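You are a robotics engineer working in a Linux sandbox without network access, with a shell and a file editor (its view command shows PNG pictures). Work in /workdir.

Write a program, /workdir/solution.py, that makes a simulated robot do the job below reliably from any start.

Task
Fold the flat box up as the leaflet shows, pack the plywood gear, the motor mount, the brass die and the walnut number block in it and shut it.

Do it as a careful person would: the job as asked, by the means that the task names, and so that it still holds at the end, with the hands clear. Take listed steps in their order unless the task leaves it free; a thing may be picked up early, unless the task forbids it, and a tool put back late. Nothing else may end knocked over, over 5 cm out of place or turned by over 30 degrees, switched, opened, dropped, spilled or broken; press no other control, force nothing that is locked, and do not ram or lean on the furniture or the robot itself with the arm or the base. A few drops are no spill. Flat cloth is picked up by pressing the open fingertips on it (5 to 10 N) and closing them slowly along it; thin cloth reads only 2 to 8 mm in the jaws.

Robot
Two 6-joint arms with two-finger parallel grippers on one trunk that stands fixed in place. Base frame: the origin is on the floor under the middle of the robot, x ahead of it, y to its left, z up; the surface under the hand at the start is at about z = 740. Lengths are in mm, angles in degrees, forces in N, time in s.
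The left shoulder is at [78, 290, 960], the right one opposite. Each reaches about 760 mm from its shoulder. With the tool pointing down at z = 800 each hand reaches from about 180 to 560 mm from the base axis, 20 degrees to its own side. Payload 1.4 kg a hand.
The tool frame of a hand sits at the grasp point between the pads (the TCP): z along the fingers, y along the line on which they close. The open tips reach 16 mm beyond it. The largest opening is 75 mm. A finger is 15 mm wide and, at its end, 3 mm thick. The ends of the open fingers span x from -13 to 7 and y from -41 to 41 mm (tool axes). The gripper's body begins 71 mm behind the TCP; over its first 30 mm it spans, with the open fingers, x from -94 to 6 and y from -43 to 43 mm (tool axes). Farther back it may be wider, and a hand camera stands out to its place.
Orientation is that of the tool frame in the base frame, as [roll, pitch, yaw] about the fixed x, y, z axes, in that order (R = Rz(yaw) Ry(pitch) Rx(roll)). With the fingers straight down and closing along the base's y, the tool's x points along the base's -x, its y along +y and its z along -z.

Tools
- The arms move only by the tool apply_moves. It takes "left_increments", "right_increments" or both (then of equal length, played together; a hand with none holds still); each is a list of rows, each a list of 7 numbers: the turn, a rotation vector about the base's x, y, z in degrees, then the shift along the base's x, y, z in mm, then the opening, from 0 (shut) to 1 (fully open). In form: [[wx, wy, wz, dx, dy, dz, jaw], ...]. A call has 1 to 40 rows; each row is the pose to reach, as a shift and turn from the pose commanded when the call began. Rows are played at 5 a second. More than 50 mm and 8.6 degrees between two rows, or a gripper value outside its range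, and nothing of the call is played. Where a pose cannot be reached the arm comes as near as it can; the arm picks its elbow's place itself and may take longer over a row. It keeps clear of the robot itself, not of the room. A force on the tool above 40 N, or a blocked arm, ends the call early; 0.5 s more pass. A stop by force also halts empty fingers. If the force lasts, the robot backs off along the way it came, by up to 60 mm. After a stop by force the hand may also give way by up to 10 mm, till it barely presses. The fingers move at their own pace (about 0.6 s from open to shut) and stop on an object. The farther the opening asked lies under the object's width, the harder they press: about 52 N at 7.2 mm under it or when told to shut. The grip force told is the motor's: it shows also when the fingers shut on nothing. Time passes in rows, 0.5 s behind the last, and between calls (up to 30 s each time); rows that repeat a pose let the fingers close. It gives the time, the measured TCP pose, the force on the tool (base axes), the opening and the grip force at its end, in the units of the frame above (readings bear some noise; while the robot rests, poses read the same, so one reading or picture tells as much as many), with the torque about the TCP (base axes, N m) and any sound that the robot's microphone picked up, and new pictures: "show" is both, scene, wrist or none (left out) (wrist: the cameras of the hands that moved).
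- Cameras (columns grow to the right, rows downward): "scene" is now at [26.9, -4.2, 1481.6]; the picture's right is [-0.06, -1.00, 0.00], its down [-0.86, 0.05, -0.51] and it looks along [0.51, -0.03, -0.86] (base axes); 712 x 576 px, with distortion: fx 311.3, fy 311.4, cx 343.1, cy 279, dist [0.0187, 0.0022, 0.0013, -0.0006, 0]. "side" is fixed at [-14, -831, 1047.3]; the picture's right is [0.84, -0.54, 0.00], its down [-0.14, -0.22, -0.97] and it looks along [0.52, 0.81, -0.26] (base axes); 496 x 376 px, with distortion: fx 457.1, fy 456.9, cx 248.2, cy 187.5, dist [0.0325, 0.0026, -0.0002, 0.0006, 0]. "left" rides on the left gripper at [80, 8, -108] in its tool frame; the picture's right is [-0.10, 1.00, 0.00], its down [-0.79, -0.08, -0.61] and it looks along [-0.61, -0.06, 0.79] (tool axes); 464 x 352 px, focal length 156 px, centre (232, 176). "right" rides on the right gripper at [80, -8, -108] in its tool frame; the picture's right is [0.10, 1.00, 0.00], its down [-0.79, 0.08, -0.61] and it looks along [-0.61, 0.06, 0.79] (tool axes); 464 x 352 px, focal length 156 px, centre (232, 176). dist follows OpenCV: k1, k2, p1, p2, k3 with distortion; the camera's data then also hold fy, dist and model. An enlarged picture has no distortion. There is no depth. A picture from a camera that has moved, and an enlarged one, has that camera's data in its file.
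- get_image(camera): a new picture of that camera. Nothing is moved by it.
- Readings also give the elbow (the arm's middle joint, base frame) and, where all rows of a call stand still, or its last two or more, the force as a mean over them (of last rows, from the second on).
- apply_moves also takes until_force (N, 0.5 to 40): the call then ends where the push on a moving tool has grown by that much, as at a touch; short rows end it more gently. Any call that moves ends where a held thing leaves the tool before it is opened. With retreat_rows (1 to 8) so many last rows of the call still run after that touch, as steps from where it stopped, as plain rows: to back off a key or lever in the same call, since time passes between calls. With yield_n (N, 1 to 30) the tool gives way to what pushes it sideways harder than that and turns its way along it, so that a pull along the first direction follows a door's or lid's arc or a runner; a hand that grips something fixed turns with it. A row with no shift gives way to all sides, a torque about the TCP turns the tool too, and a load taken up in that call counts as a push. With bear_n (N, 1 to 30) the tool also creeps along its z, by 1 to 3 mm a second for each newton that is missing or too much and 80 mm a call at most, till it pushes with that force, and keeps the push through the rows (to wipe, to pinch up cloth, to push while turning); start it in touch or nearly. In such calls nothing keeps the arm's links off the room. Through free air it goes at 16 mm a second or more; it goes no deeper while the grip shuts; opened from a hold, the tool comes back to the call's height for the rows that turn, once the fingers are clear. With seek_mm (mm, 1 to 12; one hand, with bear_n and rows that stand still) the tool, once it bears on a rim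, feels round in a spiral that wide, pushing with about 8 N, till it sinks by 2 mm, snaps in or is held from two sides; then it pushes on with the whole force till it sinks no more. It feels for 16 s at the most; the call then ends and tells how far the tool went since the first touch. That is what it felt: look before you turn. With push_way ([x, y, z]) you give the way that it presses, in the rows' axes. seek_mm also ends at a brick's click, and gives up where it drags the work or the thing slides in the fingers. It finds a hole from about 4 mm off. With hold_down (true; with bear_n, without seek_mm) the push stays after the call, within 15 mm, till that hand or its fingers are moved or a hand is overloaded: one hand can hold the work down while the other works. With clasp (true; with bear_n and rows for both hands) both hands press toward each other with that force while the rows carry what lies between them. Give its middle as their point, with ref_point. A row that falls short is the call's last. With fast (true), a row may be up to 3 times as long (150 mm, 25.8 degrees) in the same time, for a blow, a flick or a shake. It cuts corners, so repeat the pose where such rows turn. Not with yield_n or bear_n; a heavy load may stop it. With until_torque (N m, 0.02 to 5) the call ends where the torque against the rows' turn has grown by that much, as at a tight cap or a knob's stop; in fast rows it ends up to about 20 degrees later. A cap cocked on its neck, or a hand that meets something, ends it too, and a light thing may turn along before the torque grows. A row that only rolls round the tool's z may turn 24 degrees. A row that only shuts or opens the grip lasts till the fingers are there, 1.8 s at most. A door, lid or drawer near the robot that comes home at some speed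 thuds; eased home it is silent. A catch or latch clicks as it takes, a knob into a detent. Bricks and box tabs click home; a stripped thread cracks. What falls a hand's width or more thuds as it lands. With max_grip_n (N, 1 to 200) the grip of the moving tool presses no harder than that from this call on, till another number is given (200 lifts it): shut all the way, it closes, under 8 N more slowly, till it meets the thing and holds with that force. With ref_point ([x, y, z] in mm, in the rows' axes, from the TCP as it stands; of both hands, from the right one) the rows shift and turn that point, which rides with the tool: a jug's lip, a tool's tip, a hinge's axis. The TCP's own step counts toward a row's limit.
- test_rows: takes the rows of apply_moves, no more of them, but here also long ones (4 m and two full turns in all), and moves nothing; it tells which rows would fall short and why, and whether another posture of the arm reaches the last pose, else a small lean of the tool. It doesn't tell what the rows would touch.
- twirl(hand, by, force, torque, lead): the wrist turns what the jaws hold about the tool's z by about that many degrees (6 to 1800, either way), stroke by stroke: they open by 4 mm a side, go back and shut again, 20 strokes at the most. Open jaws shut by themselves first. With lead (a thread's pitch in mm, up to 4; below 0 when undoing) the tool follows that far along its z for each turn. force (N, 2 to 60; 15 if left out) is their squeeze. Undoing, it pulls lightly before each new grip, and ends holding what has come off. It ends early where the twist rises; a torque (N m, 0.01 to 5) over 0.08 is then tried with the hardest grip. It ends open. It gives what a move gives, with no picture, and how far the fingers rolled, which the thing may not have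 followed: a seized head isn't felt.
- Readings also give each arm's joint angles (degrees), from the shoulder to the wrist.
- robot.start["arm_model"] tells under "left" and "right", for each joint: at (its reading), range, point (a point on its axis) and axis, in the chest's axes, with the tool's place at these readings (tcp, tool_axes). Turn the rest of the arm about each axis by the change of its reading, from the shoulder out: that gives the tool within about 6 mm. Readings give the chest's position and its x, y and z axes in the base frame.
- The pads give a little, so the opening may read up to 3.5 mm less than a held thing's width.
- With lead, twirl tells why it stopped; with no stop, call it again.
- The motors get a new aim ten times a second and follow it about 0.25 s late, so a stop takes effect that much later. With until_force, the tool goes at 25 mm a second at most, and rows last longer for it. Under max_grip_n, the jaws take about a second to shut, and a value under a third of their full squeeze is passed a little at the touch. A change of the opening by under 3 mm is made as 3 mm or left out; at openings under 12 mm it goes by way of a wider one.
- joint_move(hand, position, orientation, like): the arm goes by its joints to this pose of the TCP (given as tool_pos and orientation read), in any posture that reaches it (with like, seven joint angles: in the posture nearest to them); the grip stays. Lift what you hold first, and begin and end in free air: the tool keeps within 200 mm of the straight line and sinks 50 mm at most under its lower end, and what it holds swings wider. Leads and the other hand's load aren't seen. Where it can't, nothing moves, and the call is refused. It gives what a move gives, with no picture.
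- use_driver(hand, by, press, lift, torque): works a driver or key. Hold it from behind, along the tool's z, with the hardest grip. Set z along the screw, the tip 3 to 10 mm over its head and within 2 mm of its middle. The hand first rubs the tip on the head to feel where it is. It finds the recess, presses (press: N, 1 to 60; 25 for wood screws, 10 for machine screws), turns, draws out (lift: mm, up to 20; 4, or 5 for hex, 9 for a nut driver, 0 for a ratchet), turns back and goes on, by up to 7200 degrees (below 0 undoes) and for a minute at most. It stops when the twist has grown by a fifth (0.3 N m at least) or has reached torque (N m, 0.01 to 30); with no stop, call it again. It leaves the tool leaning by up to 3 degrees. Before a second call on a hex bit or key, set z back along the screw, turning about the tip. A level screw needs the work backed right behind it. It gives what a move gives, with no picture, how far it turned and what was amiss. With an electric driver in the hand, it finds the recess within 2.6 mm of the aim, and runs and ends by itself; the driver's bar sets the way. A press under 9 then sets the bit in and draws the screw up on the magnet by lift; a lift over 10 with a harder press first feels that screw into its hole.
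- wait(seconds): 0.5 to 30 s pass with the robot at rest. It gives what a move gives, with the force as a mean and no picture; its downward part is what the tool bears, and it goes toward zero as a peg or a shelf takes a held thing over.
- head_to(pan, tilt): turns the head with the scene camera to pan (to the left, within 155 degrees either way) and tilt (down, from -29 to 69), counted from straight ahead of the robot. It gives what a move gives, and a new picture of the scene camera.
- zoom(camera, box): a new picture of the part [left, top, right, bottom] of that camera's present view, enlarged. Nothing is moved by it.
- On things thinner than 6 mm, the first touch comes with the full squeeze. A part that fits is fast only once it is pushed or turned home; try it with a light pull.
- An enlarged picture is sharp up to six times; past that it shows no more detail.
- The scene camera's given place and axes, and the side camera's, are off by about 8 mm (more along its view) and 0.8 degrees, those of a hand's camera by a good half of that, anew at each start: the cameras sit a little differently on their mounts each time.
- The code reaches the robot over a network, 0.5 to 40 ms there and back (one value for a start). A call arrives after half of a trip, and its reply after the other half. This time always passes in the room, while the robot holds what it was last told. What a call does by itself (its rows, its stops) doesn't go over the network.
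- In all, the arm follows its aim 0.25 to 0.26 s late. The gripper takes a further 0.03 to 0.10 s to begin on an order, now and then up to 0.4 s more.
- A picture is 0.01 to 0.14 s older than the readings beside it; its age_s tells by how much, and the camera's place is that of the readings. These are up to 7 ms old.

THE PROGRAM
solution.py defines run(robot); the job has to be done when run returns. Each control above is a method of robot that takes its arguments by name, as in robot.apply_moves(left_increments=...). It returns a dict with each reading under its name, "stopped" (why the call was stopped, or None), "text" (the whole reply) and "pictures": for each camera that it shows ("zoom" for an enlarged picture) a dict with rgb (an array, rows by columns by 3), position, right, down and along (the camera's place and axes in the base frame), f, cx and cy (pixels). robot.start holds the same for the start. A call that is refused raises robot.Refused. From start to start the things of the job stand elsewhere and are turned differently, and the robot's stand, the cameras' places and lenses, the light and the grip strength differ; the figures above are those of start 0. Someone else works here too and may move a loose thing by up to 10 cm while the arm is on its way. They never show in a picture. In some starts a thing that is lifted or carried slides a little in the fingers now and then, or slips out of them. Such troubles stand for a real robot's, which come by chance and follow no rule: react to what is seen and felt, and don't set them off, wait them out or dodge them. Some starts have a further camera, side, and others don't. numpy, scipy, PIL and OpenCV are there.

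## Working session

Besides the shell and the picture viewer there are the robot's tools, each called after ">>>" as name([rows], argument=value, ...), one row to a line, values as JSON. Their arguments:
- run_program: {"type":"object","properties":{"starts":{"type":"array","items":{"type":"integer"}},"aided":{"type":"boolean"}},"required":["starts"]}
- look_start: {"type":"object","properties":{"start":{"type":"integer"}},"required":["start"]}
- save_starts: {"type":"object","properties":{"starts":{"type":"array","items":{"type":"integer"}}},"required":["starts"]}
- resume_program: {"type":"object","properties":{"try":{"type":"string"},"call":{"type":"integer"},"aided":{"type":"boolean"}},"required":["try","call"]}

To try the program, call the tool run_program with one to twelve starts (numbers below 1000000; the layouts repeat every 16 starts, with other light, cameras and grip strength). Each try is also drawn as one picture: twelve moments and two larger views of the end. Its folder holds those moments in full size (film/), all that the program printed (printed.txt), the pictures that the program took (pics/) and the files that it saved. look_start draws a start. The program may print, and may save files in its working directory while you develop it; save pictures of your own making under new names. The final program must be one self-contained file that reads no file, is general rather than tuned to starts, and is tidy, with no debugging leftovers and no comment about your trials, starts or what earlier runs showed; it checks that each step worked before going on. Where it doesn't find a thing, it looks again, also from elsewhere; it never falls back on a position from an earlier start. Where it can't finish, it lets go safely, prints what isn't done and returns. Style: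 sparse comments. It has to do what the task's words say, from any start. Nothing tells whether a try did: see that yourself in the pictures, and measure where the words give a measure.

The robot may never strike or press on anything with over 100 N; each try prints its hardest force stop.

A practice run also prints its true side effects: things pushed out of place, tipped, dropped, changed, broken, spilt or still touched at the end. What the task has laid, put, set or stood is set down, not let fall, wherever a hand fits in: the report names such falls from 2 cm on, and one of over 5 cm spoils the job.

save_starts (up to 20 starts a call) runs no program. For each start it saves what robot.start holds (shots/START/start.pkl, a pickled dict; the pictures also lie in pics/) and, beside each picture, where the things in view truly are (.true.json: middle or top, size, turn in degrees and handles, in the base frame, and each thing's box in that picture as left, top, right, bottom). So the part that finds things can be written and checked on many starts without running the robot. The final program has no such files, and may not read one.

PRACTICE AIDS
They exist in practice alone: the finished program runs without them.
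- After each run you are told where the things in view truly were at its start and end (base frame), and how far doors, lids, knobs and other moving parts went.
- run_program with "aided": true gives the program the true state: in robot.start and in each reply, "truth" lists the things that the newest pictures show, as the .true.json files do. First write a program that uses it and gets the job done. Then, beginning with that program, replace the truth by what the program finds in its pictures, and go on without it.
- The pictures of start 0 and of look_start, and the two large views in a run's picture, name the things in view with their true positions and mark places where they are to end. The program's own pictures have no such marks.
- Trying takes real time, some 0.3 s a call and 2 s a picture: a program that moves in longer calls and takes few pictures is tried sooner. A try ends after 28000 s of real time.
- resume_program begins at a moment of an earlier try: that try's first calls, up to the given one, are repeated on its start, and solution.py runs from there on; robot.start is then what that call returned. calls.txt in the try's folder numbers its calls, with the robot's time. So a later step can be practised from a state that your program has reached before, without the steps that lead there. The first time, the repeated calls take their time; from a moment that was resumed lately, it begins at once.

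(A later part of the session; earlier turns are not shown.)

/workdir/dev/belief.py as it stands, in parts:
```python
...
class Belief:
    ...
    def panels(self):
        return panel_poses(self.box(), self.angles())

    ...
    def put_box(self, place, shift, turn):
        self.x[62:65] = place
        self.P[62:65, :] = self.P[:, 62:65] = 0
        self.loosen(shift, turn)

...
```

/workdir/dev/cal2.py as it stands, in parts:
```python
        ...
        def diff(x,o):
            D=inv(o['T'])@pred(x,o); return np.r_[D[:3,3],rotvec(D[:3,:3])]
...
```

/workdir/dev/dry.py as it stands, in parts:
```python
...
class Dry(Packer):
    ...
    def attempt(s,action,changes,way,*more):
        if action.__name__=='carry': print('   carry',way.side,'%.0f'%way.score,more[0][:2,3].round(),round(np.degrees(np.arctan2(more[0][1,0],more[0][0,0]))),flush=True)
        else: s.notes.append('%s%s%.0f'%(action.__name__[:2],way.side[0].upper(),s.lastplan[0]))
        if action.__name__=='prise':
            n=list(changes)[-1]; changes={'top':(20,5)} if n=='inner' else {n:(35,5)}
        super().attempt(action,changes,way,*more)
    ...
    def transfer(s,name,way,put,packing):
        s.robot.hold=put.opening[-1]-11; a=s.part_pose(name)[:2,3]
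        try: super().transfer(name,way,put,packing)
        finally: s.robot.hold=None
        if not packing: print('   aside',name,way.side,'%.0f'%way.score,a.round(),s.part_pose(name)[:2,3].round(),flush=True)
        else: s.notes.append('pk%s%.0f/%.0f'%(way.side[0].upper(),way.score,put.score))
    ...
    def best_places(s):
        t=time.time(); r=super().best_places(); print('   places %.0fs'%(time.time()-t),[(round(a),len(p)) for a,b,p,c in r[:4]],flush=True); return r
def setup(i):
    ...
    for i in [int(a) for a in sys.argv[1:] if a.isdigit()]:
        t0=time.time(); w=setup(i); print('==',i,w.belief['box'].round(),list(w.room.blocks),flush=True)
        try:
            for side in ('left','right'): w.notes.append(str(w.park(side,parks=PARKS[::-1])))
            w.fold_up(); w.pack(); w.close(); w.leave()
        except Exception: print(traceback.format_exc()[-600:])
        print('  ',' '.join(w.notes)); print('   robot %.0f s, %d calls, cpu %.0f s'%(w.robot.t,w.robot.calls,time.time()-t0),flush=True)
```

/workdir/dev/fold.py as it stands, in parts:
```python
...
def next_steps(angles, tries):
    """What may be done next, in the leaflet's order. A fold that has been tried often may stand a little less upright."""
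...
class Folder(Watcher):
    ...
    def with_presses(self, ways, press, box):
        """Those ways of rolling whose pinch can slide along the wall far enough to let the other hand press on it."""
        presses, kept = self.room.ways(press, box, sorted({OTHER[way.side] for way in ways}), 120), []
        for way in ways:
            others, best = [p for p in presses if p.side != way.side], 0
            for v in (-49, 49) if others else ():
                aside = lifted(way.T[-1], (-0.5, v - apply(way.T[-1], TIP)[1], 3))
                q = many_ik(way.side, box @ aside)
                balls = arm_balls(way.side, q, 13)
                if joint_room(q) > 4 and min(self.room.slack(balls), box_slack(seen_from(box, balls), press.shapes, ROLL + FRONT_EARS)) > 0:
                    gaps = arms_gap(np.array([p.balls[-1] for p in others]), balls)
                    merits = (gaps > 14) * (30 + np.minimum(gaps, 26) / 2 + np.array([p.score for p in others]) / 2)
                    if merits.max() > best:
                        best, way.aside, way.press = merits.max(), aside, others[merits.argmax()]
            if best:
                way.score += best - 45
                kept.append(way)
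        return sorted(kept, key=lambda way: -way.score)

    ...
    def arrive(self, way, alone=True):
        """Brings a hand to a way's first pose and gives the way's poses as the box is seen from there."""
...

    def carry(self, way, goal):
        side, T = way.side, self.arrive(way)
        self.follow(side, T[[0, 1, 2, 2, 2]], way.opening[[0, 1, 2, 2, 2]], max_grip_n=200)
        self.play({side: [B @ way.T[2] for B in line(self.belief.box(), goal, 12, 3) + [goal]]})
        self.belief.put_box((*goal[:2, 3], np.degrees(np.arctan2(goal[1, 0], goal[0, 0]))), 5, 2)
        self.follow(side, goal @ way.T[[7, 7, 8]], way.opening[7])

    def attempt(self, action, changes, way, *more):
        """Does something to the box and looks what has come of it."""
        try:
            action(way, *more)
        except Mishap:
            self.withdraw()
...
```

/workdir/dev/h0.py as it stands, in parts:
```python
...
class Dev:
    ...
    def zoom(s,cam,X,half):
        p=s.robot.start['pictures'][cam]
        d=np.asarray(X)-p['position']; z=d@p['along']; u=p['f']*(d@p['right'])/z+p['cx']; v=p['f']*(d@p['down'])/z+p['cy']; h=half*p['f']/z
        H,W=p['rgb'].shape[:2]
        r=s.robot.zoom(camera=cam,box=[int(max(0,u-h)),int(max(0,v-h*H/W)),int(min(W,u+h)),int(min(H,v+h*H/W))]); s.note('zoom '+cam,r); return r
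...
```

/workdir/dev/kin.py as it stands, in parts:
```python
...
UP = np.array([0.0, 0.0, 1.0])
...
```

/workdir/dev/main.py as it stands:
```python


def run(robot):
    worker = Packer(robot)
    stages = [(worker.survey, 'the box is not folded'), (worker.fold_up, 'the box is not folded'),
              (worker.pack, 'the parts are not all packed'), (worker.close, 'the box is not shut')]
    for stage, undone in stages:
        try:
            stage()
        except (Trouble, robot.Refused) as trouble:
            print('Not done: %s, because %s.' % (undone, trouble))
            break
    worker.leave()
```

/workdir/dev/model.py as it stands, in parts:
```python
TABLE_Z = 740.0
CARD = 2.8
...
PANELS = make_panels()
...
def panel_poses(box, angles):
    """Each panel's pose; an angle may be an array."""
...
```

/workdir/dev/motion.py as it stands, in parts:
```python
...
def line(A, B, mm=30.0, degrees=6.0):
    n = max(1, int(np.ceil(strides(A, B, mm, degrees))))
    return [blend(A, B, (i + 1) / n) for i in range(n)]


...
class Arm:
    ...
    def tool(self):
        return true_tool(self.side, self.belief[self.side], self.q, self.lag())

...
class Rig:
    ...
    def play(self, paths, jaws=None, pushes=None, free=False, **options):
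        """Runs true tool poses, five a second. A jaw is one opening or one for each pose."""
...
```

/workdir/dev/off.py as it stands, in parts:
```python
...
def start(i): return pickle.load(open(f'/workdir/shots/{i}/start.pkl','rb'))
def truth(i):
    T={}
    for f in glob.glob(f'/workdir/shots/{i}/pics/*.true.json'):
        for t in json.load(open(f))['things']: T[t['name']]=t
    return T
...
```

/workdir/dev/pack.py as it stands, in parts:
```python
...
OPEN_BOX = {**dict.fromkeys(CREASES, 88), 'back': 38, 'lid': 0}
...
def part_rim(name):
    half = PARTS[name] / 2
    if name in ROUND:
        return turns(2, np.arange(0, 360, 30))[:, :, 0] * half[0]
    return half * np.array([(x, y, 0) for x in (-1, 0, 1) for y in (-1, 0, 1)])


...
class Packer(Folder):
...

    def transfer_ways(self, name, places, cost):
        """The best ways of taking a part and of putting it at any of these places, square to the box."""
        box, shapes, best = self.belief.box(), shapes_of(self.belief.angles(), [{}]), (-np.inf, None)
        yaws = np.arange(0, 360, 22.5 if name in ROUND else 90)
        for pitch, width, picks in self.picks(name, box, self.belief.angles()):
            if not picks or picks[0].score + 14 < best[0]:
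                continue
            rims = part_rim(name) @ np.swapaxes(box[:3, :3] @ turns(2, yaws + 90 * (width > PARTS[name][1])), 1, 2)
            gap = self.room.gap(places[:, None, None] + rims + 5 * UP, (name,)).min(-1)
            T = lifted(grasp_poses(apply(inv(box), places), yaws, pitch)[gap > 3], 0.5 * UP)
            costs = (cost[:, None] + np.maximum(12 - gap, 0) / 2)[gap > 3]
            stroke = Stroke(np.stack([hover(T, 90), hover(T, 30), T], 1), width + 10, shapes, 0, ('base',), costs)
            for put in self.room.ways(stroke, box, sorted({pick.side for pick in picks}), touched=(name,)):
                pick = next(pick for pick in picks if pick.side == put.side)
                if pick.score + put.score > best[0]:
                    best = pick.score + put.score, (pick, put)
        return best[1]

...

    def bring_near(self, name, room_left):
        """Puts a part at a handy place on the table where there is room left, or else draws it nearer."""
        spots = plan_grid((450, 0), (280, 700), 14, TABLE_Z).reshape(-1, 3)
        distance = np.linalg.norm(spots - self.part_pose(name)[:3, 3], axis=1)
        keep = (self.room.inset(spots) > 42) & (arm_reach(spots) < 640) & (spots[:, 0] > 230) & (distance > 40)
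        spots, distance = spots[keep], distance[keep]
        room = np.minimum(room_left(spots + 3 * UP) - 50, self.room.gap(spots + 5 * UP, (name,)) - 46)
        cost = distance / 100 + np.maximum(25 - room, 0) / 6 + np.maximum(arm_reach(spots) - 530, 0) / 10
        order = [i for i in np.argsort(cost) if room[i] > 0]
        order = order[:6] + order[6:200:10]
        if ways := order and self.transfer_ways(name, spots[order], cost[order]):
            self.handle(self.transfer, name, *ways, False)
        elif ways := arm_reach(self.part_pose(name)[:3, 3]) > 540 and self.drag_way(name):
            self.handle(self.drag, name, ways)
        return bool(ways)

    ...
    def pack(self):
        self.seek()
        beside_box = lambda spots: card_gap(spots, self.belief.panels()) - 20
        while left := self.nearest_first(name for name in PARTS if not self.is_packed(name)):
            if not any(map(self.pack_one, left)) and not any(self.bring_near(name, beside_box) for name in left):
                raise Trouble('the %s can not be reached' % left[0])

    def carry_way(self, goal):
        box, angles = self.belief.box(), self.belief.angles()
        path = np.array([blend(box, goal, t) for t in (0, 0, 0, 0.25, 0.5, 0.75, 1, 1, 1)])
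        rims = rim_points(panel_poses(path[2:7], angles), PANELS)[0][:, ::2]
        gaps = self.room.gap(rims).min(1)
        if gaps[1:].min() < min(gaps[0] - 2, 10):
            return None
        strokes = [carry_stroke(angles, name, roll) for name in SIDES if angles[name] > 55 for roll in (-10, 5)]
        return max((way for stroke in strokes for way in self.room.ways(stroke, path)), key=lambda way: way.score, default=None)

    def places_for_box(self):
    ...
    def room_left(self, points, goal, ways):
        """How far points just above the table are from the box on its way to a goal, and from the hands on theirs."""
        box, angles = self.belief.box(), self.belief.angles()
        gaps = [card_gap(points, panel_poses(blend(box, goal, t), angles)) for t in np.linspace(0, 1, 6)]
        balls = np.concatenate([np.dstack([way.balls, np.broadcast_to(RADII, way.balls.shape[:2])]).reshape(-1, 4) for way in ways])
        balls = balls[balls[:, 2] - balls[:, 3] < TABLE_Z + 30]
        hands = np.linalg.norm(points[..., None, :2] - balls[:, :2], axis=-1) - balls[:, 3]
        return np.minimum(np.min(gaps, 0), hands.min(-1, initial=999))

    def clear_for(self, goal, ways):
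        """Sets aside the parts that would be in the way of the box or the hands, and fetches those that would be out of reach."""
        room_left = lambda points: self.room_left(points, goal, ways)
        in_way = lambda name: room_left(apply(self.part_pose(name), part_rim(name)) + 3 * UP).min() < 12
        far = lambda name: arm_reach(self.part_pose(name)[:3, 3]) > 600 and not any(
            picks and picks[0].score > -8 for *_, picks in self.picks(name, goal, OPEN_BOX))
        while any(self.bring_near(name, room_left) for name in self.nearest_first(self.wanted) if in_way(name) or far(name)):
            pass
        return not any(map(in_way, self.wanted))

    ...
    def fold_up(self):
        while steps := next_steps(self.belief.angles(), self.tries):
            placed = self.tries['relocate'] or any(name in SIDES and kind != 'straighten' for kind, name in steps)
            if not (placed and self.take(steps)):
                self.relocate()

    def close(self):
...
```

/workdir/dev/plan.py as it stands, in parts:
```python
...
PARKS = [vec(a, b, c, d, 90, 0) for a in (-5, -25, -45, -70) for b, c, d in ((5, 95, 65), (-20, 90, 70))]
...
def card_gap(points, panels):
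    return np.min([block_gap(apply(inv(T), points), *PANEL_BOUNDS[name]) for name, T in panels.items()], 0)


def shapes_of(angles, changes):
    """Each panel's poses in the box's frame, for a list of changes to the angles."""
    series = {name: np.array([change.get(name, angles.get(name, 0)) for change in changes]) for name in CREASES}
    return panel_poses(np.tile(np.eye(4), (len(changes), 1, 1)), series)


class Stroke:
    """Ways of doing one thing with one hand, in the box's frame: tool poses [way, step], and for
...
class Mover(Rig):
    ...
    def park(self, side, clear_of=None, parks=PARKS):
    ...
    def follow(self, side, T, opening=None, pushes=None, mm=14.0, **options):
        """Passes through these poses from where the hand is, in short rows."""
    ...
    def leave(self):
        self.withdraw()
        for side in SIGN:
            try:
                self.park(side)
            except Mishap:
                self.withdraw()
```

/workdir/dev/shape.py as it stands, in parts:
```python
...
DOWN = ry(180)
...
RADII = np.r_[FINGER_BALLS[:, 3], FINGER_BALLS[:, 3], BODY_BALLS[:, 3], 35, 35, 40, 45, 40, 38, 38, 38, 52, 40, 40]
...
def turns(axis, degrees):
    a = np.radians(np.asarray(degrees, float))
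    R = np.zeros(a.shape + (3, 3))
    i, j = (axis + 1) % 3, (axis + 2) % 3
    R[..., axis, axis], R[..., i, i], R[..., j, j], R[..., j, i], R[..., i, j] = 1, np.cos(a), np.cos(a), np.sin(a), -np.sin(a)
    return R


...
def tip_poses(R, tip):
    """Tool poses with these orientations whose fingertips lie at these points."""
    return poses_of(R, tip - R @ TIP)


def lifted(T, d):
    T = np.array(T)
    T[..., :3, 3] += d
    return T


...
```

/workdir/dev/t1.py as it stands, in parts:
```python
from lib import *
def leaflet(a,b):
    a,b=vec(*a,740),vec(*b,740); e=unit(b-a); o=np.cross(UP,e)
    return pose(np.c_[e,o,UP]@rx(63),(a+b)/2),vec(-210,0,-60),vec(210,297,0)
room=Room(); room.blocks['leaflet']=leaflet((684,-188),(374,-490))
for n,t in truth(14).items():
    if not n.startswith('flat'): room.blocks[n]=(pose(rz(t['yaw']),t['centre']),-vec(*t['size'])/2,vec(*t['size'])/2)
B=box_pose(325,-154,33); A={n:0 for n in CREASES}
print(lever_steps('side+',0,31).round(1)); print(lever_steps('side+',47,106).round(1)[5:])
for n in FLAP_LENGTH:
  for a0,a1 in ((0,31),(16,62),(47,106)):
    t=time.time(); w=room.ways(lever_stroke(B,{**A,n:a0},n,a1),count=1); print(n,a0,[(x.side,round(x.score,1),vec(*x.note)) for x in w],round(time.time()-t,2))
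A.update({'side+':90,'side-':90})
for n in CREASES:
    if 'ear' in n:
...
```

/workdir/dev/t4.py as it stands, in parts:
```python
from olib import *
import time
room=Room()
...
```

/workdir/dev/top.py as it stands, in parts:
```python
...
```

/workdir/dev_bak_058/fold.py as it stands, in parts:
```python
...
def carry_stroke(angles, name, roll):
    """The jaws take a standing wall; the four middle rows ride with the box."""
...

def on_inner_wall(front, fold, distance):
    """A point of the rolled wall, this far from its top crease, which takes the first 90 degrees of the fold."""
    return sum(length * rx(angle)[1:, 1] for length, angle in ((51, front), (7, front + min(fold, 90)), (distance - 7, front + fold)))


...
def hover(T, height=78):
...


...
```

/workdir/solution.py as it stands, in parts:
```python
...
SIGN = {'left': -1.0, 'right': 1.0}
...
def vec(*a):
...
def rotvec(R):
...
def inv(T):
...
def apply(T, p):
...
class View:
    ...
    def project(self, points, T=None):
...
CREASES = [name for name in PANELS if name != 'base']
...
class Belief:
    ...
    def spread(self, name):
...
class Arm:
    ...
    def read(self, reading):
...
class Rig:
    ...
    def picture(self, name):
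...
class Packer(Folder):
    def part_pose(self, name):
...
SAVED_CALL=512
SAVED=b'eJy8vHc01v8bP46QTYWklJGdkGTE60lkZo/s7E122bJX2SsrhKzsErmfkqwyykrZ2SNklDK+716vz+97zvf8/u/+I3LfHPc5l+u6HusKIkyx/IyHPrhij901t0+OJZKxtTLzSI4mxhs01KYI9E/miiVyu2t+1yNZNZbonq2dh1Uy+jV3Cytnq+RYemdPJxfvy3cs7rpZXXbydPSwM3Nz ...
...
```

```bash
cd /workdir/dev; mkdir -p old; mv e?.py ex.py cal?.py h0.py k1.py t1.py t3.py t4.py top.py showlog.py old/; cp hooks.py dev.py old/
cat > hooks.py <<'EOF'


import pickle, os, time, sys, traceback
from PIL import Image
np.set_printoptions(precision=1, suppress=True, linewidth=200)
_OUT = open('log.txt', 'w')
_T0 = time.time()
SHORT = {'right side': 'side+', 'left side': 'side-', 'right front ear': 'front_ear+', 'left front ear': 'front_ear-',
         'right back ear': 'back_ear+', 'left back ear': 'back_ear-', 'front wall': 'front', 'wall top': 'top',
         'inner wall': 'inner', 'back wall': 'back', 'lid': 'lid', 'lid flap': 'flap', 'right lid wing': 'wing+',
         'left lid wing': 'wing-'}
brief = lambda n: n.replace('front_ear', 'fe').replace('back_ear', 'be').replace('side', 's').replace('wing', 'w')


def log(*a):
    print(*a, file=_OUT, flush=True)


class Spy:
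    def __init__(self, robot, calls=0):
        self._r, self.start, self.Refused, self.calls, self.t = robot, robot.start, robot.Refused, calls, 0
        self.truth, self.age, self.moved = {}, {}, 0
        self.take(robot.start)

    def take(self, r):
        self.t = r.get('t') or self.t
        self.fresh = {t['name']: t for t in r.get('truth', [])}
        self.truth.update(self.fresh)
        self.age.update(dict.fromkeys(self.fresh, self.calls))
        for l in r['text'].split('\n'):
            if not l.startswith(('t:', 'left_', 'right_', 'chest', 'head', 'taken', 'stops so', 'truth')) and 'joints allow' not in l and 'times;' not in l and 'left the tool' not in l:
                log('      >>', self.calls, l[:160])

    def __getattr__(self, name):
        def call(**k):
            self.calls += 1
            r = getattr(self._r, name)(**k)
            self.take(r)
            return r
        return call

    def angles(self):
        return {SHORT[n[9:]]: t['now'] for n, t in self.truth.items() if n[9:] in SHORT}

    def box(self):
        b = self.truth.get('flat box')
        return vec(*b['centre'][:2], b['yaw'] - 90) if b else None


def _state(o):
    if type(o).__name__ == 'View':
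        return None
    if type(o).__name__ in globals() and hasattr(o, '__dict__') and type(o).__module__ == Spy.__module__:
        return ('obj', type(o).__name__, id(o), {k: _state(v) for k, v in o.__dict__.items() if k not in ('robot', 'reply', 'views')})
    if type(o) is dict:
        return {k: _state(v) for k, v in o.items()}
    return o


def _unstate(o, seen):
    if isinstance(o, tuple) and len(o) == 4 and isinstance(o[0], str) and o[0] == 'obj':
        if o[2] not in seen:
            seen[o[2]] = object.__new__(globals()[o[1]])
            seen[o[2]].__dict__.update({k: _unstate(v, seen) for k, v in o[3].items()})
        return seen[o[2]]
    if type(o) is dict:
        return {k: _unstate(v, seen) for k, v in o.items()}
    return o


def save(rig):
    pickle.dump(_state(rig), open(f'state_{rig.robot.calls}.pkl', 'wb'))


def restore(robot):
    import base64, zlib
    rig = _unstate(pickle.loads(zlib.decompress(base64.b64decode(SAVED))), {})
    rig.robot, rig.reply, rig.views = Spy(robot, SAVED_CALL), robot.start, []
    rig.wide = rig.picture('scene')
    return rig


_SHOTS = [0]


def snap(rig, tag, point=(0, 0, 30), half=170, cams=('side', 'scene')):
    """Development close-ups of a point given in the box's frame."""
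    X = apply(rig.belief.box(), point)
    for cam in cams:
        try:
            if cam in SIGN:
                p = rig.robot.get_image(camera=cam)['pictures'][cam]
            else:
                if cam not in rig.robot.start['pictures']:
                    rig.robot.start['pictures'][cam] = rig.robot.get_image(camera=cam)['pictures'][cam]
                v = View(rig.robot.start['pictures'][cam])
                c = v.project(X); h = half * v.f[0] / apply(inv(v.T), X)[2]; k = v.size[1] / v.size[0]
                box = [max(0, c[0] - h), max(0, c[1] - h * k), min(v.size[0], c[0] + h), min(v.size[1], c[1] + h * k)]
                p = rig.robot.zoom(camera=cam, box=[int(b) for b in box])['pictures']['zoom']
        except rig.robot.Refused:
            continue
        im = cv2.resize(p['rgb'], (464, 360), interpolation=cv2.INTER_AREA)
        im = np.clip(im * (125.0 / im.mean()), 0, 255).astype(np.uint8)
        cv2.putText(im, tag, (4, 18), 0, 0.6, (255, 255, 0), 2)
        _SHOTS[0] += 1
        Image.fromarray(im).save(f'snap_{_SHOTS[0]:03d}.jpg', quality=90)
EOF
cat > dev.py <<'EOF'


_REC = open('rec.pkl', 'wb')


def record(*a):
    pickle.dump(a, _REC); _REC.flush()


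class Logged(Packer):
    limit = 1e9

    def view(self, name, picture):
        view = super().view(name, picture)
        view.call = self.robot.calls
        record('view', view.call, name, getattr(view, 'q', None), getattr(view, 'lag', None), self.robot.angles(), self.robot.box(),
               {n: t for n, t in self.robot.fresh.items() if not n.startswith('flat box ')})
        return view

    def fit(self, view, *a):
        record('fit', view.call, self.belief.x.copy(), np.float32(self.belief.P), dict(self.belief.guess))
        ok = super().fit(view, *a)
        if not ok:
            log('      fit refused', view.call, view.name)
        return ok

    def locate(self):
        ok = super().locate()
        log('      locate', ok, self.belief['box'], self.robot.box())
        return ok

    def status(self):
        b, true, told = self.belief, self.robot.angles(), self.__dict__.setdefault('told', {})
        out = []
        for n in CREASES:
            t = true.get(n, np.nan)
            if abs(b[n] - told.get(n, 0)) > 1.5 or abs(t - b[n]) > 3:
                out.append('%s %.0f/%.0f%s' % (brief(n), b[n], t, '!' * int(abs(t - b[n]) > 4) + '?' * int(b.spread(n) > 3.5)))
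                told[n] = b[n]
        t = self.robot.box()
        return 'box %.0f,%.0f,%.0f' % tuple(b['box']) + (' e%.0f,%.0f,%.1f' % tuple((b['box'] - t + 180) % 360 - 180) if t is not None else '') + ' | ' + ' '.join(out)

    def measure(self, side):
        save(self)
        call, n = self.robot.calls, self.glances
        super().measure(side)
        log('    m%d g%d' % (call, self.glances - n), self.status())

    def settle_for(self, names):
        if len(names): log('      settle for', names)
        super().settle_for(names)

    def plan(self, choices, box):
        found = super().plan(choices, box)
        self.score = found and found[0]
        return found

    def stamp(self, *a):
        log('[%d t%.0f w%.0f]' % (self.robot.calls, self.robot.t, time.time() - _T0), *a)
        if time.time() - _T0 > self.limit:
            raise SystemError('time')

    def take(self, steps):
        save(self)
        self.began, before = self.robot.calls, Counter(self.tries)
        self.steps = before
        ok = super().take(steps)
        if not ok: self.stamp('no way for', steps)
        return ok

    def attempt(self, action, changes, way, *more):
        what = list(self.tries - self.steps)[:1] if action.__name__ != 'carry' else ('carry', more[0][:2, 3], np.degrees(np.arctan2(more[0][1, 0], more[0][0, 0])).round())
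        self.stamp('s%d' % self.began, *what, way.side, '%.0f' % way.score, '%.0f' % self.score if self.score else '')
        super().attempt(action, changes, way, *more)

    def handle(self, action, name, way, *more):
        self.stamp(action.__name__, name, way.side, '%.0f' % way.score, *(['%.0f' % more[0].score, more[1]] if more else []))
        super().handle(action, name, way, *more)
        save(self)
        log('    s%d' % self.robot.calls)

    def withdraw(self):
        e = sys.exc_info()[1]
        if e: log('    MISHAP', str(e)[:150], [f.name for f in traceback.extract_tb(e.__traceback__)][1:])
        super().withdraw()

    def spot(self, name, view, near, span, *least):
        record('spot', view.call, name, view.T, near, span)
        ok = super().spot(name, view, near, span, *least)
        t = self.robot.truth.get(name)
        e = 'e%.0f,%.0f,%.0f tilt %s' % (*(self.part_pose(name)[:2, 3] - t['centre'][:2]), (rotvec(self.part_pose(name)[:3, :3])[2] - t['yaw'] + 90) % 180 - 90 if name not in ROUND else 0, t.get('tilt')) if t and ok else ''
        log('      spot', view.call, view.name, name.split()[-1], self.part_pose(name)[:2, 3].round() if ok else 'no', e)
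        return ok

    def best_places(self):
        t = time.process_time()
        r = super().best_places()
        log('    places %.0fs' % (time.process_time() - t), [(round(a), len(p)) for a, b, p, c in r[:4]])
        return r

    def relocate(self):
        save(self)
        self.began = self.robot.calls
        self.stamp('relocate')
        super().relocate()

    def survey(self):
        super().survey()
        self.stamp('surveyed', self.status(), {n: b[0][:2, 3].round() for n, b in self.room.blocks.items() if not n.startswith('wall')})

    def pack(self):
        save(self)
        self.stamp('pack')
        super().pack()


def staged(worker, first=0, last=4):
    try:
        for stage in (worker.survey, worker.fold_up, worker.pack, worker.close)[first:last]:
            stage()
        worker.stamp('finished')
        print('finished')
    except (Trouble, worker.robot.Refused) as trouble:
        log('TROUBLE', trouble, [f.name for f in traceback.extract_tb(trouble.__traceback__)][1:])
        print('trouble', trouble)
    worker.leave()
    worker.picture('scene')
    log('end', worker.robot.t, {brief(n): round(a) for n, a in worker.robot.angles().items()})
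EOF
cat > r_all.py <<'EOF'
def run(robot):
    staged(Logged(Spy(robot)))
EOF
cat > r_short.py <<'EOF'
def run(robot):
    Logged.limit = 500
    staged(Logged(Spy(robot)))
EOF
cat > build.py <<'EOF'
import sys,glob,base64,zlib,os
# usage: build.py main.py [run call] ; build.py final
os.chdir('/workdir/dev')
src=''.join(open(m+'.py').read() for m in open('modules.txt').read().split())
if sys.argv[1]=='final':
    src+=open('main.py').read()
else:
    src+=open('hooks.py').read()+open('dev.py').read()
    if len(sys.argv)>2:
        d=glob.glob(f'/workdir/runs/{int(sys.argv[2]):03d}_*')[0]
        src+=f"\nSAVED_CALL={int(sys.argv[3])}\nSAVED={base64.b64encode(zlib.compress(open(f'{d}/state_{sys.argv[3]}.pkl','rb').read()))!r}\n"
    src+='\n\n'+open(sys.argv[1]).read()
    src+='''
_run=run
def run(robot):
    try: _run(robot)
    except Exception:
        log(traceback.format_exc()[-1200:]); print('exception')
'''
compile(src,'s','exec'); open('/workdir/solution.py','w').write(src)
EOF
sleep 420; cat /tmp/dry_a.txt /tmp/dry_b.txt
```

```text
== 14 [ 325. -154.   33.] ['wall 0', 'wall 1', 'wall 3', 'leaflet', 'plywood gear', 'motor mount', 'brass die', 'walnut number block', 'thing']
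   places 30s [(158, 15), (156, 15), (156, 15), (151, 15)]
   aside brass die left 10 [504.  60.] [520. 182.]
   aside motor mount right 6 [558. -33.] [ 576. -182.]
   aside plywood gear left -14 [702. 155.] [604. 266.]
   aside walnut number block right -9 [655. -42.] [ 380. -574.]
   carry right 16 [400. -60.] 80
Traceback (most recent call last):
  File "/workdir/dev/dry.py", line 84, in <module>
    w.fold_up(); w.pack(); w.close(); w.leave()
                 ~~~~~~^^
  File "pack.py", line 190, in pack
    raise Trouble('the %s can not be reached' % left[0])
lib.Trouble: the motor mount can not be reached

   True True prR15 beR4 prR16 beR14 drR7 drR10 drR11 drR13 prL1 swR31 swR28 swL31 swL22 roL16 prR16 beR14 prR14 beR1 prR16 beR13 liR22 swR21 pkR10/16 pkL10/16 pkL1/14
   robot 519 s, 180 calls, cpu 69 s
== 0 [368. -81.  68.] ['wall 0', 'wall 1', 'wall 3', 'leaflet', 'thing 4000', 'thing 6000', 'plywood gear', 'motor mount', 'brass die', 'walnut number block', 'thing']
   places 33s [(159, 15), (158, 15), (150, 15), (150, 15)]
   aside plywood gear left -10 [653.  29.] [548. -84.]
   aside brass die left -9 [695. 149.] [520. 252.]
   carry left 16 [400.   0.] 74
   aside motor mount right -11 [ 629. -136.] [ 548. -112.]
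   True True prR13 beR8 prR14 beR13 drR8 drL11 drL6 drL9 drL11 drR-1 drR8 drR10 drR12 drR13 drR14 drR14 drR15 prL4 swR31 swR26 swL31 swL20 roL14 prR16 beR6 prR11 beR9 prR16 beR14 liR18 swR4 pkL12/16 pkR4/16 pkL-12/4 pkR-0/5 shR27
   robot 656 s, 217 calls, cpu 92 s
== 1 [308.  12.  58.] ['wall 0', 'wall 1', 'wall 3', 'leaflet', 'plywood gear', 'motor mount', 'brass die', 'walnut number block', 'thing']
   ('none of', [('bend', 'side+')]) 0s 54
   places 30s [(164, 16), (163, 16), (161, 16), (160, 16)]
   carry right 15 [380. -80.] 80
   True True prL1 prR15 beR12 beR-2 prL1 swR31 swR29 swL31 swL23 roL16 prR16 beR14 prR9 beR5 prR16 beR12 liR22 swR21 pkL10/15 pkL10/13 pkL-0/15 pkL5/2 shR27
   robot 486 s, 163 calls, cpu 67 s
== 2 [ 268. -203.   70.] ['wall 0', 'wall 1', 'wall 3', 'leaflet', 'thing 4000', 'plywood gear', 'motor mount', 'brass die', 'walnut number block', 'thing']
   ('none of', [('prise', 'side+')]) 0s 39
   places 38s [(171, 17), (109, 10), (69, 7), (37, 3)]
   aside plywood gear right 8 [465. -12.] [548. -98.]
   aside walnut number block left -11 [653.  26.] [618. 182.]
   carry right 15 [380. -60.] 74
   True True prR16 beR4 drL11 prR12 beR4 prL2 swR30 swR28 swL31 swL21 roL17 prR15 beR11 prR-0 beR-5 prR15 beR12 liR10 swR20 pkR6/16 pkL-5/9 pkL3/15 drL15 pkL-4/4 shR27
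   robot 527 s, 185 calls, cpu 82 s
== 3 [ 339. -207.   57.] ['wall 0', 'wall 1', 'wall 3', 'leaflet', 'plywood gear', 'motor mount', 'brass die', 'walnut number block', 'thing']
   places 38s [(86, 8), (54, 5), (53, 6), (52, 5)]
   aside plywood gear left 13 [324.  53.] [240. -28.]
   aside motor mount right 9 [415.  25.] [ 268. -630.]
   aside walnut number block left 7 [527.  32.] [548.  70.]
   carry right 16 [ 360. -120.] 74
   ('none of', [('prise', 'wing+')]) 1s 356
   places 12s [(50, 5), (50, 5), (49, 5), (49, 5)]
   carry right 16 [400. -40.] 74
   True True prR14 beR2 prR16 beR14 prR-0 swR15 swR28 swL31 swL21 roL13 prR11 beR14 prR14 beR8 prR11 beR-5 liR19 swR19 pkR9/16 pkR13/16 pkL7/16 pkR4/16 shR27
   robot 582 s, 199 calls, cpu 94 s
== 4 [ 263. -170.   50.] ['wall 0', 'wall 1', 'wall 3', 'leaflet', 'plywood gear', 'motor mount', 'brass die', 'walnut number block', 'thing']
   ('none of', [('prise', 'side+'), ('bend', 'side-')]) 1s 23
   places 33s []
   ('none of', [('prise', 'side+'), ('bend', 'side-')]) 1s 23
   places 34s []
   ('none of', [('prise', 'side+'), ('bend', 'side-')]) 1s 23
== 7 [ 292. -309.   25.] ['wall 0', 'wall 1', 'wall 3', 'leaflet', 'plywood gear', 'motor mount', 'brass die', 'walnut number block', 'thing']
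   ('none of', [('bend', 'side+')]) 0s 51
   places 53s [(158, 16), (157, 16), (148, 16), (103, 11)]
   aside motor mount right -10 [620. -14.] [ 562. -280.]
   aside plywood gear right -9 [663. -76.] [ 310. -560.]
   carry right 15 [360. -80.] 86
   aside walnut number block right 0 [ 604. -102.] [548. -98.]
   aside walnut number block right 5 [548. -98.] [ 548. -140.]
   True True prR11 prR15 beR4 drR14 drR10 drR12 beR-8 prL2 swR31 swR28 swL31 swL20 roL13 prR16 beR14 prR6 beR3 prR16 beR12 liR24 swR21 pkR13/16 pkR7/14 pkR7/16 pkR4/1 shR27
   robot 600 s, 202 calls, cpu 87 s
== 8 [ 261.   62. -262.] ['wall 0', 'wall 1', 'wall 3', 'leaflet', 'thing 7000', 'plywood gear', 'motor mount', 'brass die', 'walnut number block', 'thing']
   ('none of', [('prise', 'side+'), ('bend', 'side-')]) 1s 23
   places 30s []
   ('none of', [('prise', 'side+'), ('bend', 'side-')]) 1s 23
   places 34s []
   ('none of', [('prise', 'side+'), ('bend', 'side-')]) 1s 23
   places 42s []
   ('none of', [('prise', 'side+'), ('bend', 'side-')]) 1s 23
   places 42s []
   ('none of', [('prise', 'side+'), ('bend', 'side-')]) 1s 23
   places 37s []
   ('none of', [('prise', 'side+'), ('bend', 'side-')]) 1s 23
   places 42s []
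   ('none of', [('prise', 'side+'), ('bend', 'side-')]) 1s 23
   places 35s []
   ('none of', [('prise', 'side+'), ('bend', 'side-')]) 1s 23
   places 42s []
   ('none of', [('prise', 'side+'), ('bend', 'side-')]) 1s 23
   places 39s []
   ('none of', [('prise', 'side+'), ('bend', 'side-')]) 1s 23
   places 38s []
   ('none of', [('prise', 'side+'), ('bend', 'side-')]) 1s 23
Traceback (most recent call last):
  File "/workdir/dev/dry.py", line 84, in <module>
    w.fold_up(); w.pack(); w.close(); w.leave()
    ~~~~~~~~~^^
  File "pack.py", line 273, in fold_up
    self.relocate()
    ~~~~~~~~~~~~~^^
  File "pack.py", line 254, in relocate
    raise Trouble('there is no place where the hands can get at the box')
lib.Trouble: there is no place where the hands can get at the box

   True True prL16
   robot 23 s, 6 calls, cpu 391 s
== 9 [ 325. -293.   60.] ['wall 0', 'wall 1', 'wall 3', 'leaflet', 'thing 4000', 'plywood gear', 'motor mount', 'brass die', 'walnut number block', 'thing']
   ('none of', [('bend', 'side+')]) 0s 52mv: cannot stat 'ex.py': No such file or directory
```

```bash
cd /workdir/dev; pkill -f dry.py; python3 - <<'EOF'
s=open('strokes.py').read()
s=s.replace('''def on_inner_wall(''','''def slide_stroke(angles, press=12):
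    """The open fingertips press on the base and draw the box along; the four middle rows ride with it."""
    rng, count = np.random.default_rng(2), 600
    pitch, spots = rng.uniform(-35, 35, count), rng.uniform(-50, 50, (count, 2))
    R = turns(2, rng.uniform(0, 360, count)) @ turns(1, pitch) @ DOWN
    T = tip_poses(R, np.c_[spots, CARD / 2 + 5.5 * np.abs(np.sin(np.radians(pitch)))])
    T = np.stack([hover(T, 80), lifted(T, 6 * UP)] + [T] * 5 + [lifted(T, 6 * UP), hover(T, 80)], 1)
    return Stroke(T, 70, shapes_of(angles, [{}]), [0, 0] + [press] * 5 + [0, 0], ('base',), np.abs(pitch) / 8 + np.hypot(*spots.T) / 40)


def on_inner_wall(''')
open('strokes.py','w').write(s)
s=open('fold.py').read()
a=s.index('    def carry(self'); b=s.index('    def attempt')
s=s[:a]+'''    def carry(self, way, goal):
        side, T = way.side, self.arrive(way)
        self.follow(side, T[[0, 1, 2, 2, 2]], way.opening[[0, 1, 2, 2, 2]], way.pushes[[0, 1, 1, 2, 2]], max_grip_n=200)
        path = np.array([T[2]] + [B @ way.T[2] for B in line(self.belief.box(), goal, 12, 3) + [goal]])
        ahead = np.diff(path[:, :3, 3], axis=0)
        friction = -0.3 * way.pushes[2, 2] * ahead / np.maximum(np.linalg.norm(ahead, axis=1), 2)[:, None]
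        self.play({side: path[1:]}, pushes={side: way.pushes[2] + friction})
        reached = self.arms[side].tool() @ inv(way.T[2])
        self.belief.put_box((*reached[:2, 3], np.degrees(np.arctan2(reached[1, 0], reached[0, 0]))), 6, 3)
        self.follow(side, self.belief.box() @ way.T[[7, 7, 8]], way.opening[7])

'''+s[b:]
open('fold.py','w').write(s)
s=open('pack.py').read()
s=s.replace('''        strokes = [carry_stroke(angles, name, roll) for name in SIDES if angles[name] > 55 for roll in (-10, 5)]
''','''        strokes = [carry_stroke(angles, name, roll) for name in SIDES if angles[name] > 55 for roll in (-10, 5)]
        strokes += [slide_stroke(angles)] * bool(self.wanted)
''')
s=s.replace('''    def transfer_ways(self, name, places, cost):
        """The best ways of taking a part and of putting it at any of these places, square to the box."""
        box, shapes, best = self.belief.box(), shapes_of(self.belief.angles(), [{}]), (-np.inf, None)
''','''    def transfer_ways(self, name, places, cost, goal=None):
        """The best ways of taking a part and of putting it at any of these places, square to the box.
        With a goal, the hand must get at it again when the box stands open there."""
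        box, best = self.belief.box(), (-np.inf, None)
        now = panel_poses(np.eye(4), self.belief.angles())
        later = now if goal is None else panel_poses(inv(box) @ goal, OPEN_BOX)
        shapes = {key: np.stack([now[key]] * 3 + [later[key]]) for key in PANELS}
''')
s=s.replace("stroke = Stroke(np.stack([hover(T, 90), hover(T, 30), T], 1), width + 10, shapes, 0, ('base',), costs)",
 "stroke = Stroke(np.stack([hover(T, 90), hover(T, 30), T, T], 1), width + 10, shapes, 0, ('base',), costs + abs(pitch) / 7)")
s=s.replace('''    def bring_near(self, name, room_left):
        """Puts a part at a handy place on the table where there is room left, or else draws it nearer."""''','''    def bring_near(self, name, goal, plans=()):
        """Puts a part at a handy place on the table where there is room left, or else draws it nearer."""''')
s=s.replace("room = np.minimum(room_left(spots + 3 * UP) - 50,","room = np.minimum(self.room_left(spots + 3 * UP, goal, plans) - 50,")
s=s.replace("self.transfer_ways(name, spots[order], cost[order]):","self.transfer_ways(name, spots[order], cost[order], goal):")
s=s.replace('''        beside_box = lambda spots: card_gap(spots, self.belief.panels()) - 20
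''','')
s=s.replace("self.bring_near(name, beside_box)","self.bring_near(name, self.belief.box())")
s=s.replace('''        balls = np.concatenate([np.dstack([way.balls, np.broadcast_to(RADII, way.balls.shape[:2])]).reshape(-1, 4) for way in ways])
        balls = balls[balls[:, 2] - balls[:, 3] < TABLE_Z + 30]
        hands = np.linalg.norm(points[..., None, :2] - balls[:, :2], axis=-1) - balls[:, 3]
        return np.minimum(np.min(gaps, 0), hands.min(-1, initial=999))
''','''        for way in ways:
            step, ball = np.nonzero(way.balls[..., 2] - RADII < TABLE_Z + 30)
            gaps.append((np.linalg.norm(points[:, None, :2] - way.balls[step, ball, :2], axis=-1) - RADII[ball]).min(1, initial=999))
        return np.min(gaps, 0)
''')
s=s.replace('''        room_left = lambda points: self.room_left(points, goal, ways)
        in_way = lambda name: room_left(apply(self.part_pose(name), part_rim(name)) + 3 * UP).min() < 12
''','''        in_way = lambda name: self.room_left(apply(self.part_pose(name), part_rim(name)) + 3 * UP, goal, ways).min() < 12
''')
s=s.replace("while any(self.bring_near(name, room_left) for","while any(self.bring_near(name, goal, ways) for")
s=s.replace('''        while steps := next_steps(self.belief.angles(), self.tries):
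            placed = self.tries['relocate'] or any(name in SIDES and kind != 'straighten' for kind, name in steps)
            if not (placed and self.take(steps)):
                self.relocate()
''','''        self.relocate()
        while steps := next_steps(self.belief.angles(), self.tries):
            if not self.take(steps):
                self.relocate()
''')
open('pack.py','w').write(s)
s=open('dry.py').read()
s=s.replace("        except Exception: print(traceback.format_exc()[-600:])","        except Trouble as e: print('   TROUBLE',e)\n        except Exception: print(traceback.format_exc()[-600:])")
s=s.replace("print('==',i,w.belief['box'].round(),list(w.room.blocks),flush=True)","print('==',i,w.belief['box'].round(),flush=True)")
s=s.replace("        if not packing: print('   aside',name,way.side,'%.0f'%way.score,a.round(),s.part_pose(name)[:2,3].round(),flush=True)","        if not packing: s.notes.append('%s%s%.0f>(%.0f,%.0f)'%(name.split()[-1],way.side[0].upper(),way.score,*s.part_pose(name)[:2,3]))")
s=s.replace("        if action.__name__=='carry': print('   carry',way.side,'%.0f'%way.score,more[0][:2,3].round(),round(np.degrees(np.arctan2(more[0][1,0],more[0][0,0]))),flush=True)","        if action.__name__=='carry': s.notes.append('CARRY%s%.0f(%.0f,%.0f,%.0f)'%(way.side[0].upper(),way.score,*more[0][:2,3],np.degrees(np.arctan2(more[0][1,0],more[0][0,0]))))")
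s=s.replace("t=time.time(); r=super().best_places();","t=time.time(); assert s.tries['relocate']<5; r=super().best_places();")
s=s.replace("w.notes.append(str(w.park(side,parks=PARKS[::-1])))","assert w.park(side,parks=PARKS[::-1])")
open('dry.py','w').write(s)
EOF
export OMP_NUM_THREADS=1 OPENBLAS_NUM_THREADS=1; (python3 dry.py 14 4 0 1 2 3 5 6 > /tmp/dry_a.txt 2>&1 &) ; (python3 dry.py 8 7 9 10 11 12 13 15 > /tmp/dry_b.txt 2>&1 &); sleep 240; cat /tmp/dry_a.txt /tmp/dry_b.txt
```

```text
== 14 [ 325. -154.   33.]
   places 29s [(197, 19), (196, 19), (196, 19), (192, 19)]
   dieL10>(520,182) mountR6>(562,-238) gearL-14>(604,266) drR7 drR10 drR11 drR13 blockR-9>(618,-154) CARRYR15(400,-60,80) prR11 beR2 prR12 beR10 prL2 swR31 swR25 swL31 swL23 roL14 prR16 beR14 prR5 beR4 prR16 beR12 liR21 swR21 pkL11/13 pkR5/13 pkL1/8 blockR5>(548,-112) pkR7/4 shR27
   robot 608 s, 213 calls, cpu 75 s
== 4 [ 263. -170.   50.]
   places 73s [(198, 19), (195, 19), (194, 19), (194, 19)]
   ('none of', [('bend', 'wing+')]) 0s 398
   places 16s [(38, 4), (38, 4), (37, 4), (36, 4)]
   drL4 drL7 drL9 drL10 drL11 drR12 drL12 blockL-8>(548,196) CARRYR16(380,-160,80) prR13 beR3 prR15 beR14 prR4 swR30 swR27 swL31 swL21 roL2 prR16 beR14 prR-10 prR15 beR10 CARRYR16(400,-80,74) beR-6 liR21 swR20 pkL6/11 pkR8/16 pkR2/3 pkR0/6 shR27
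   robot 613 s, 197 calls, cpu 150 s
== 0 [368. -81.  68.]
== 8 [ 261.   62. -262.]
   places 36s [(196, 19), (196, 19), (192, 19), (192, 19)]
   CARRYR15(380,-60,86) prR5 beR-5 prR12 beR11 prL3 swR31 swR28 swL31 swL26 roL12 prR16 beR14 prR6 beR3 prR16 beR12 liR24 swR21 pkL13/13 pkL9/11 pkL10/6 pkL4/4 shR27
   robot 495 s, 162 calls, cpu 69 s
== 7 [ 292. -309.   25.]
   places 60s [(192, 19), (188, 19), (134, 14), (130, 12)]
   ('none of', [('bend', 'side+')]) 0s 129
   places 71s [(158, 16), (157, 16), (148, 16), (103, 11)]
   ('none of', [('bend', 'side+')]) 0s 139
```

```bash
cd /workdir/dev; python3 build.py r_short.py
```

```text
(no output)
```

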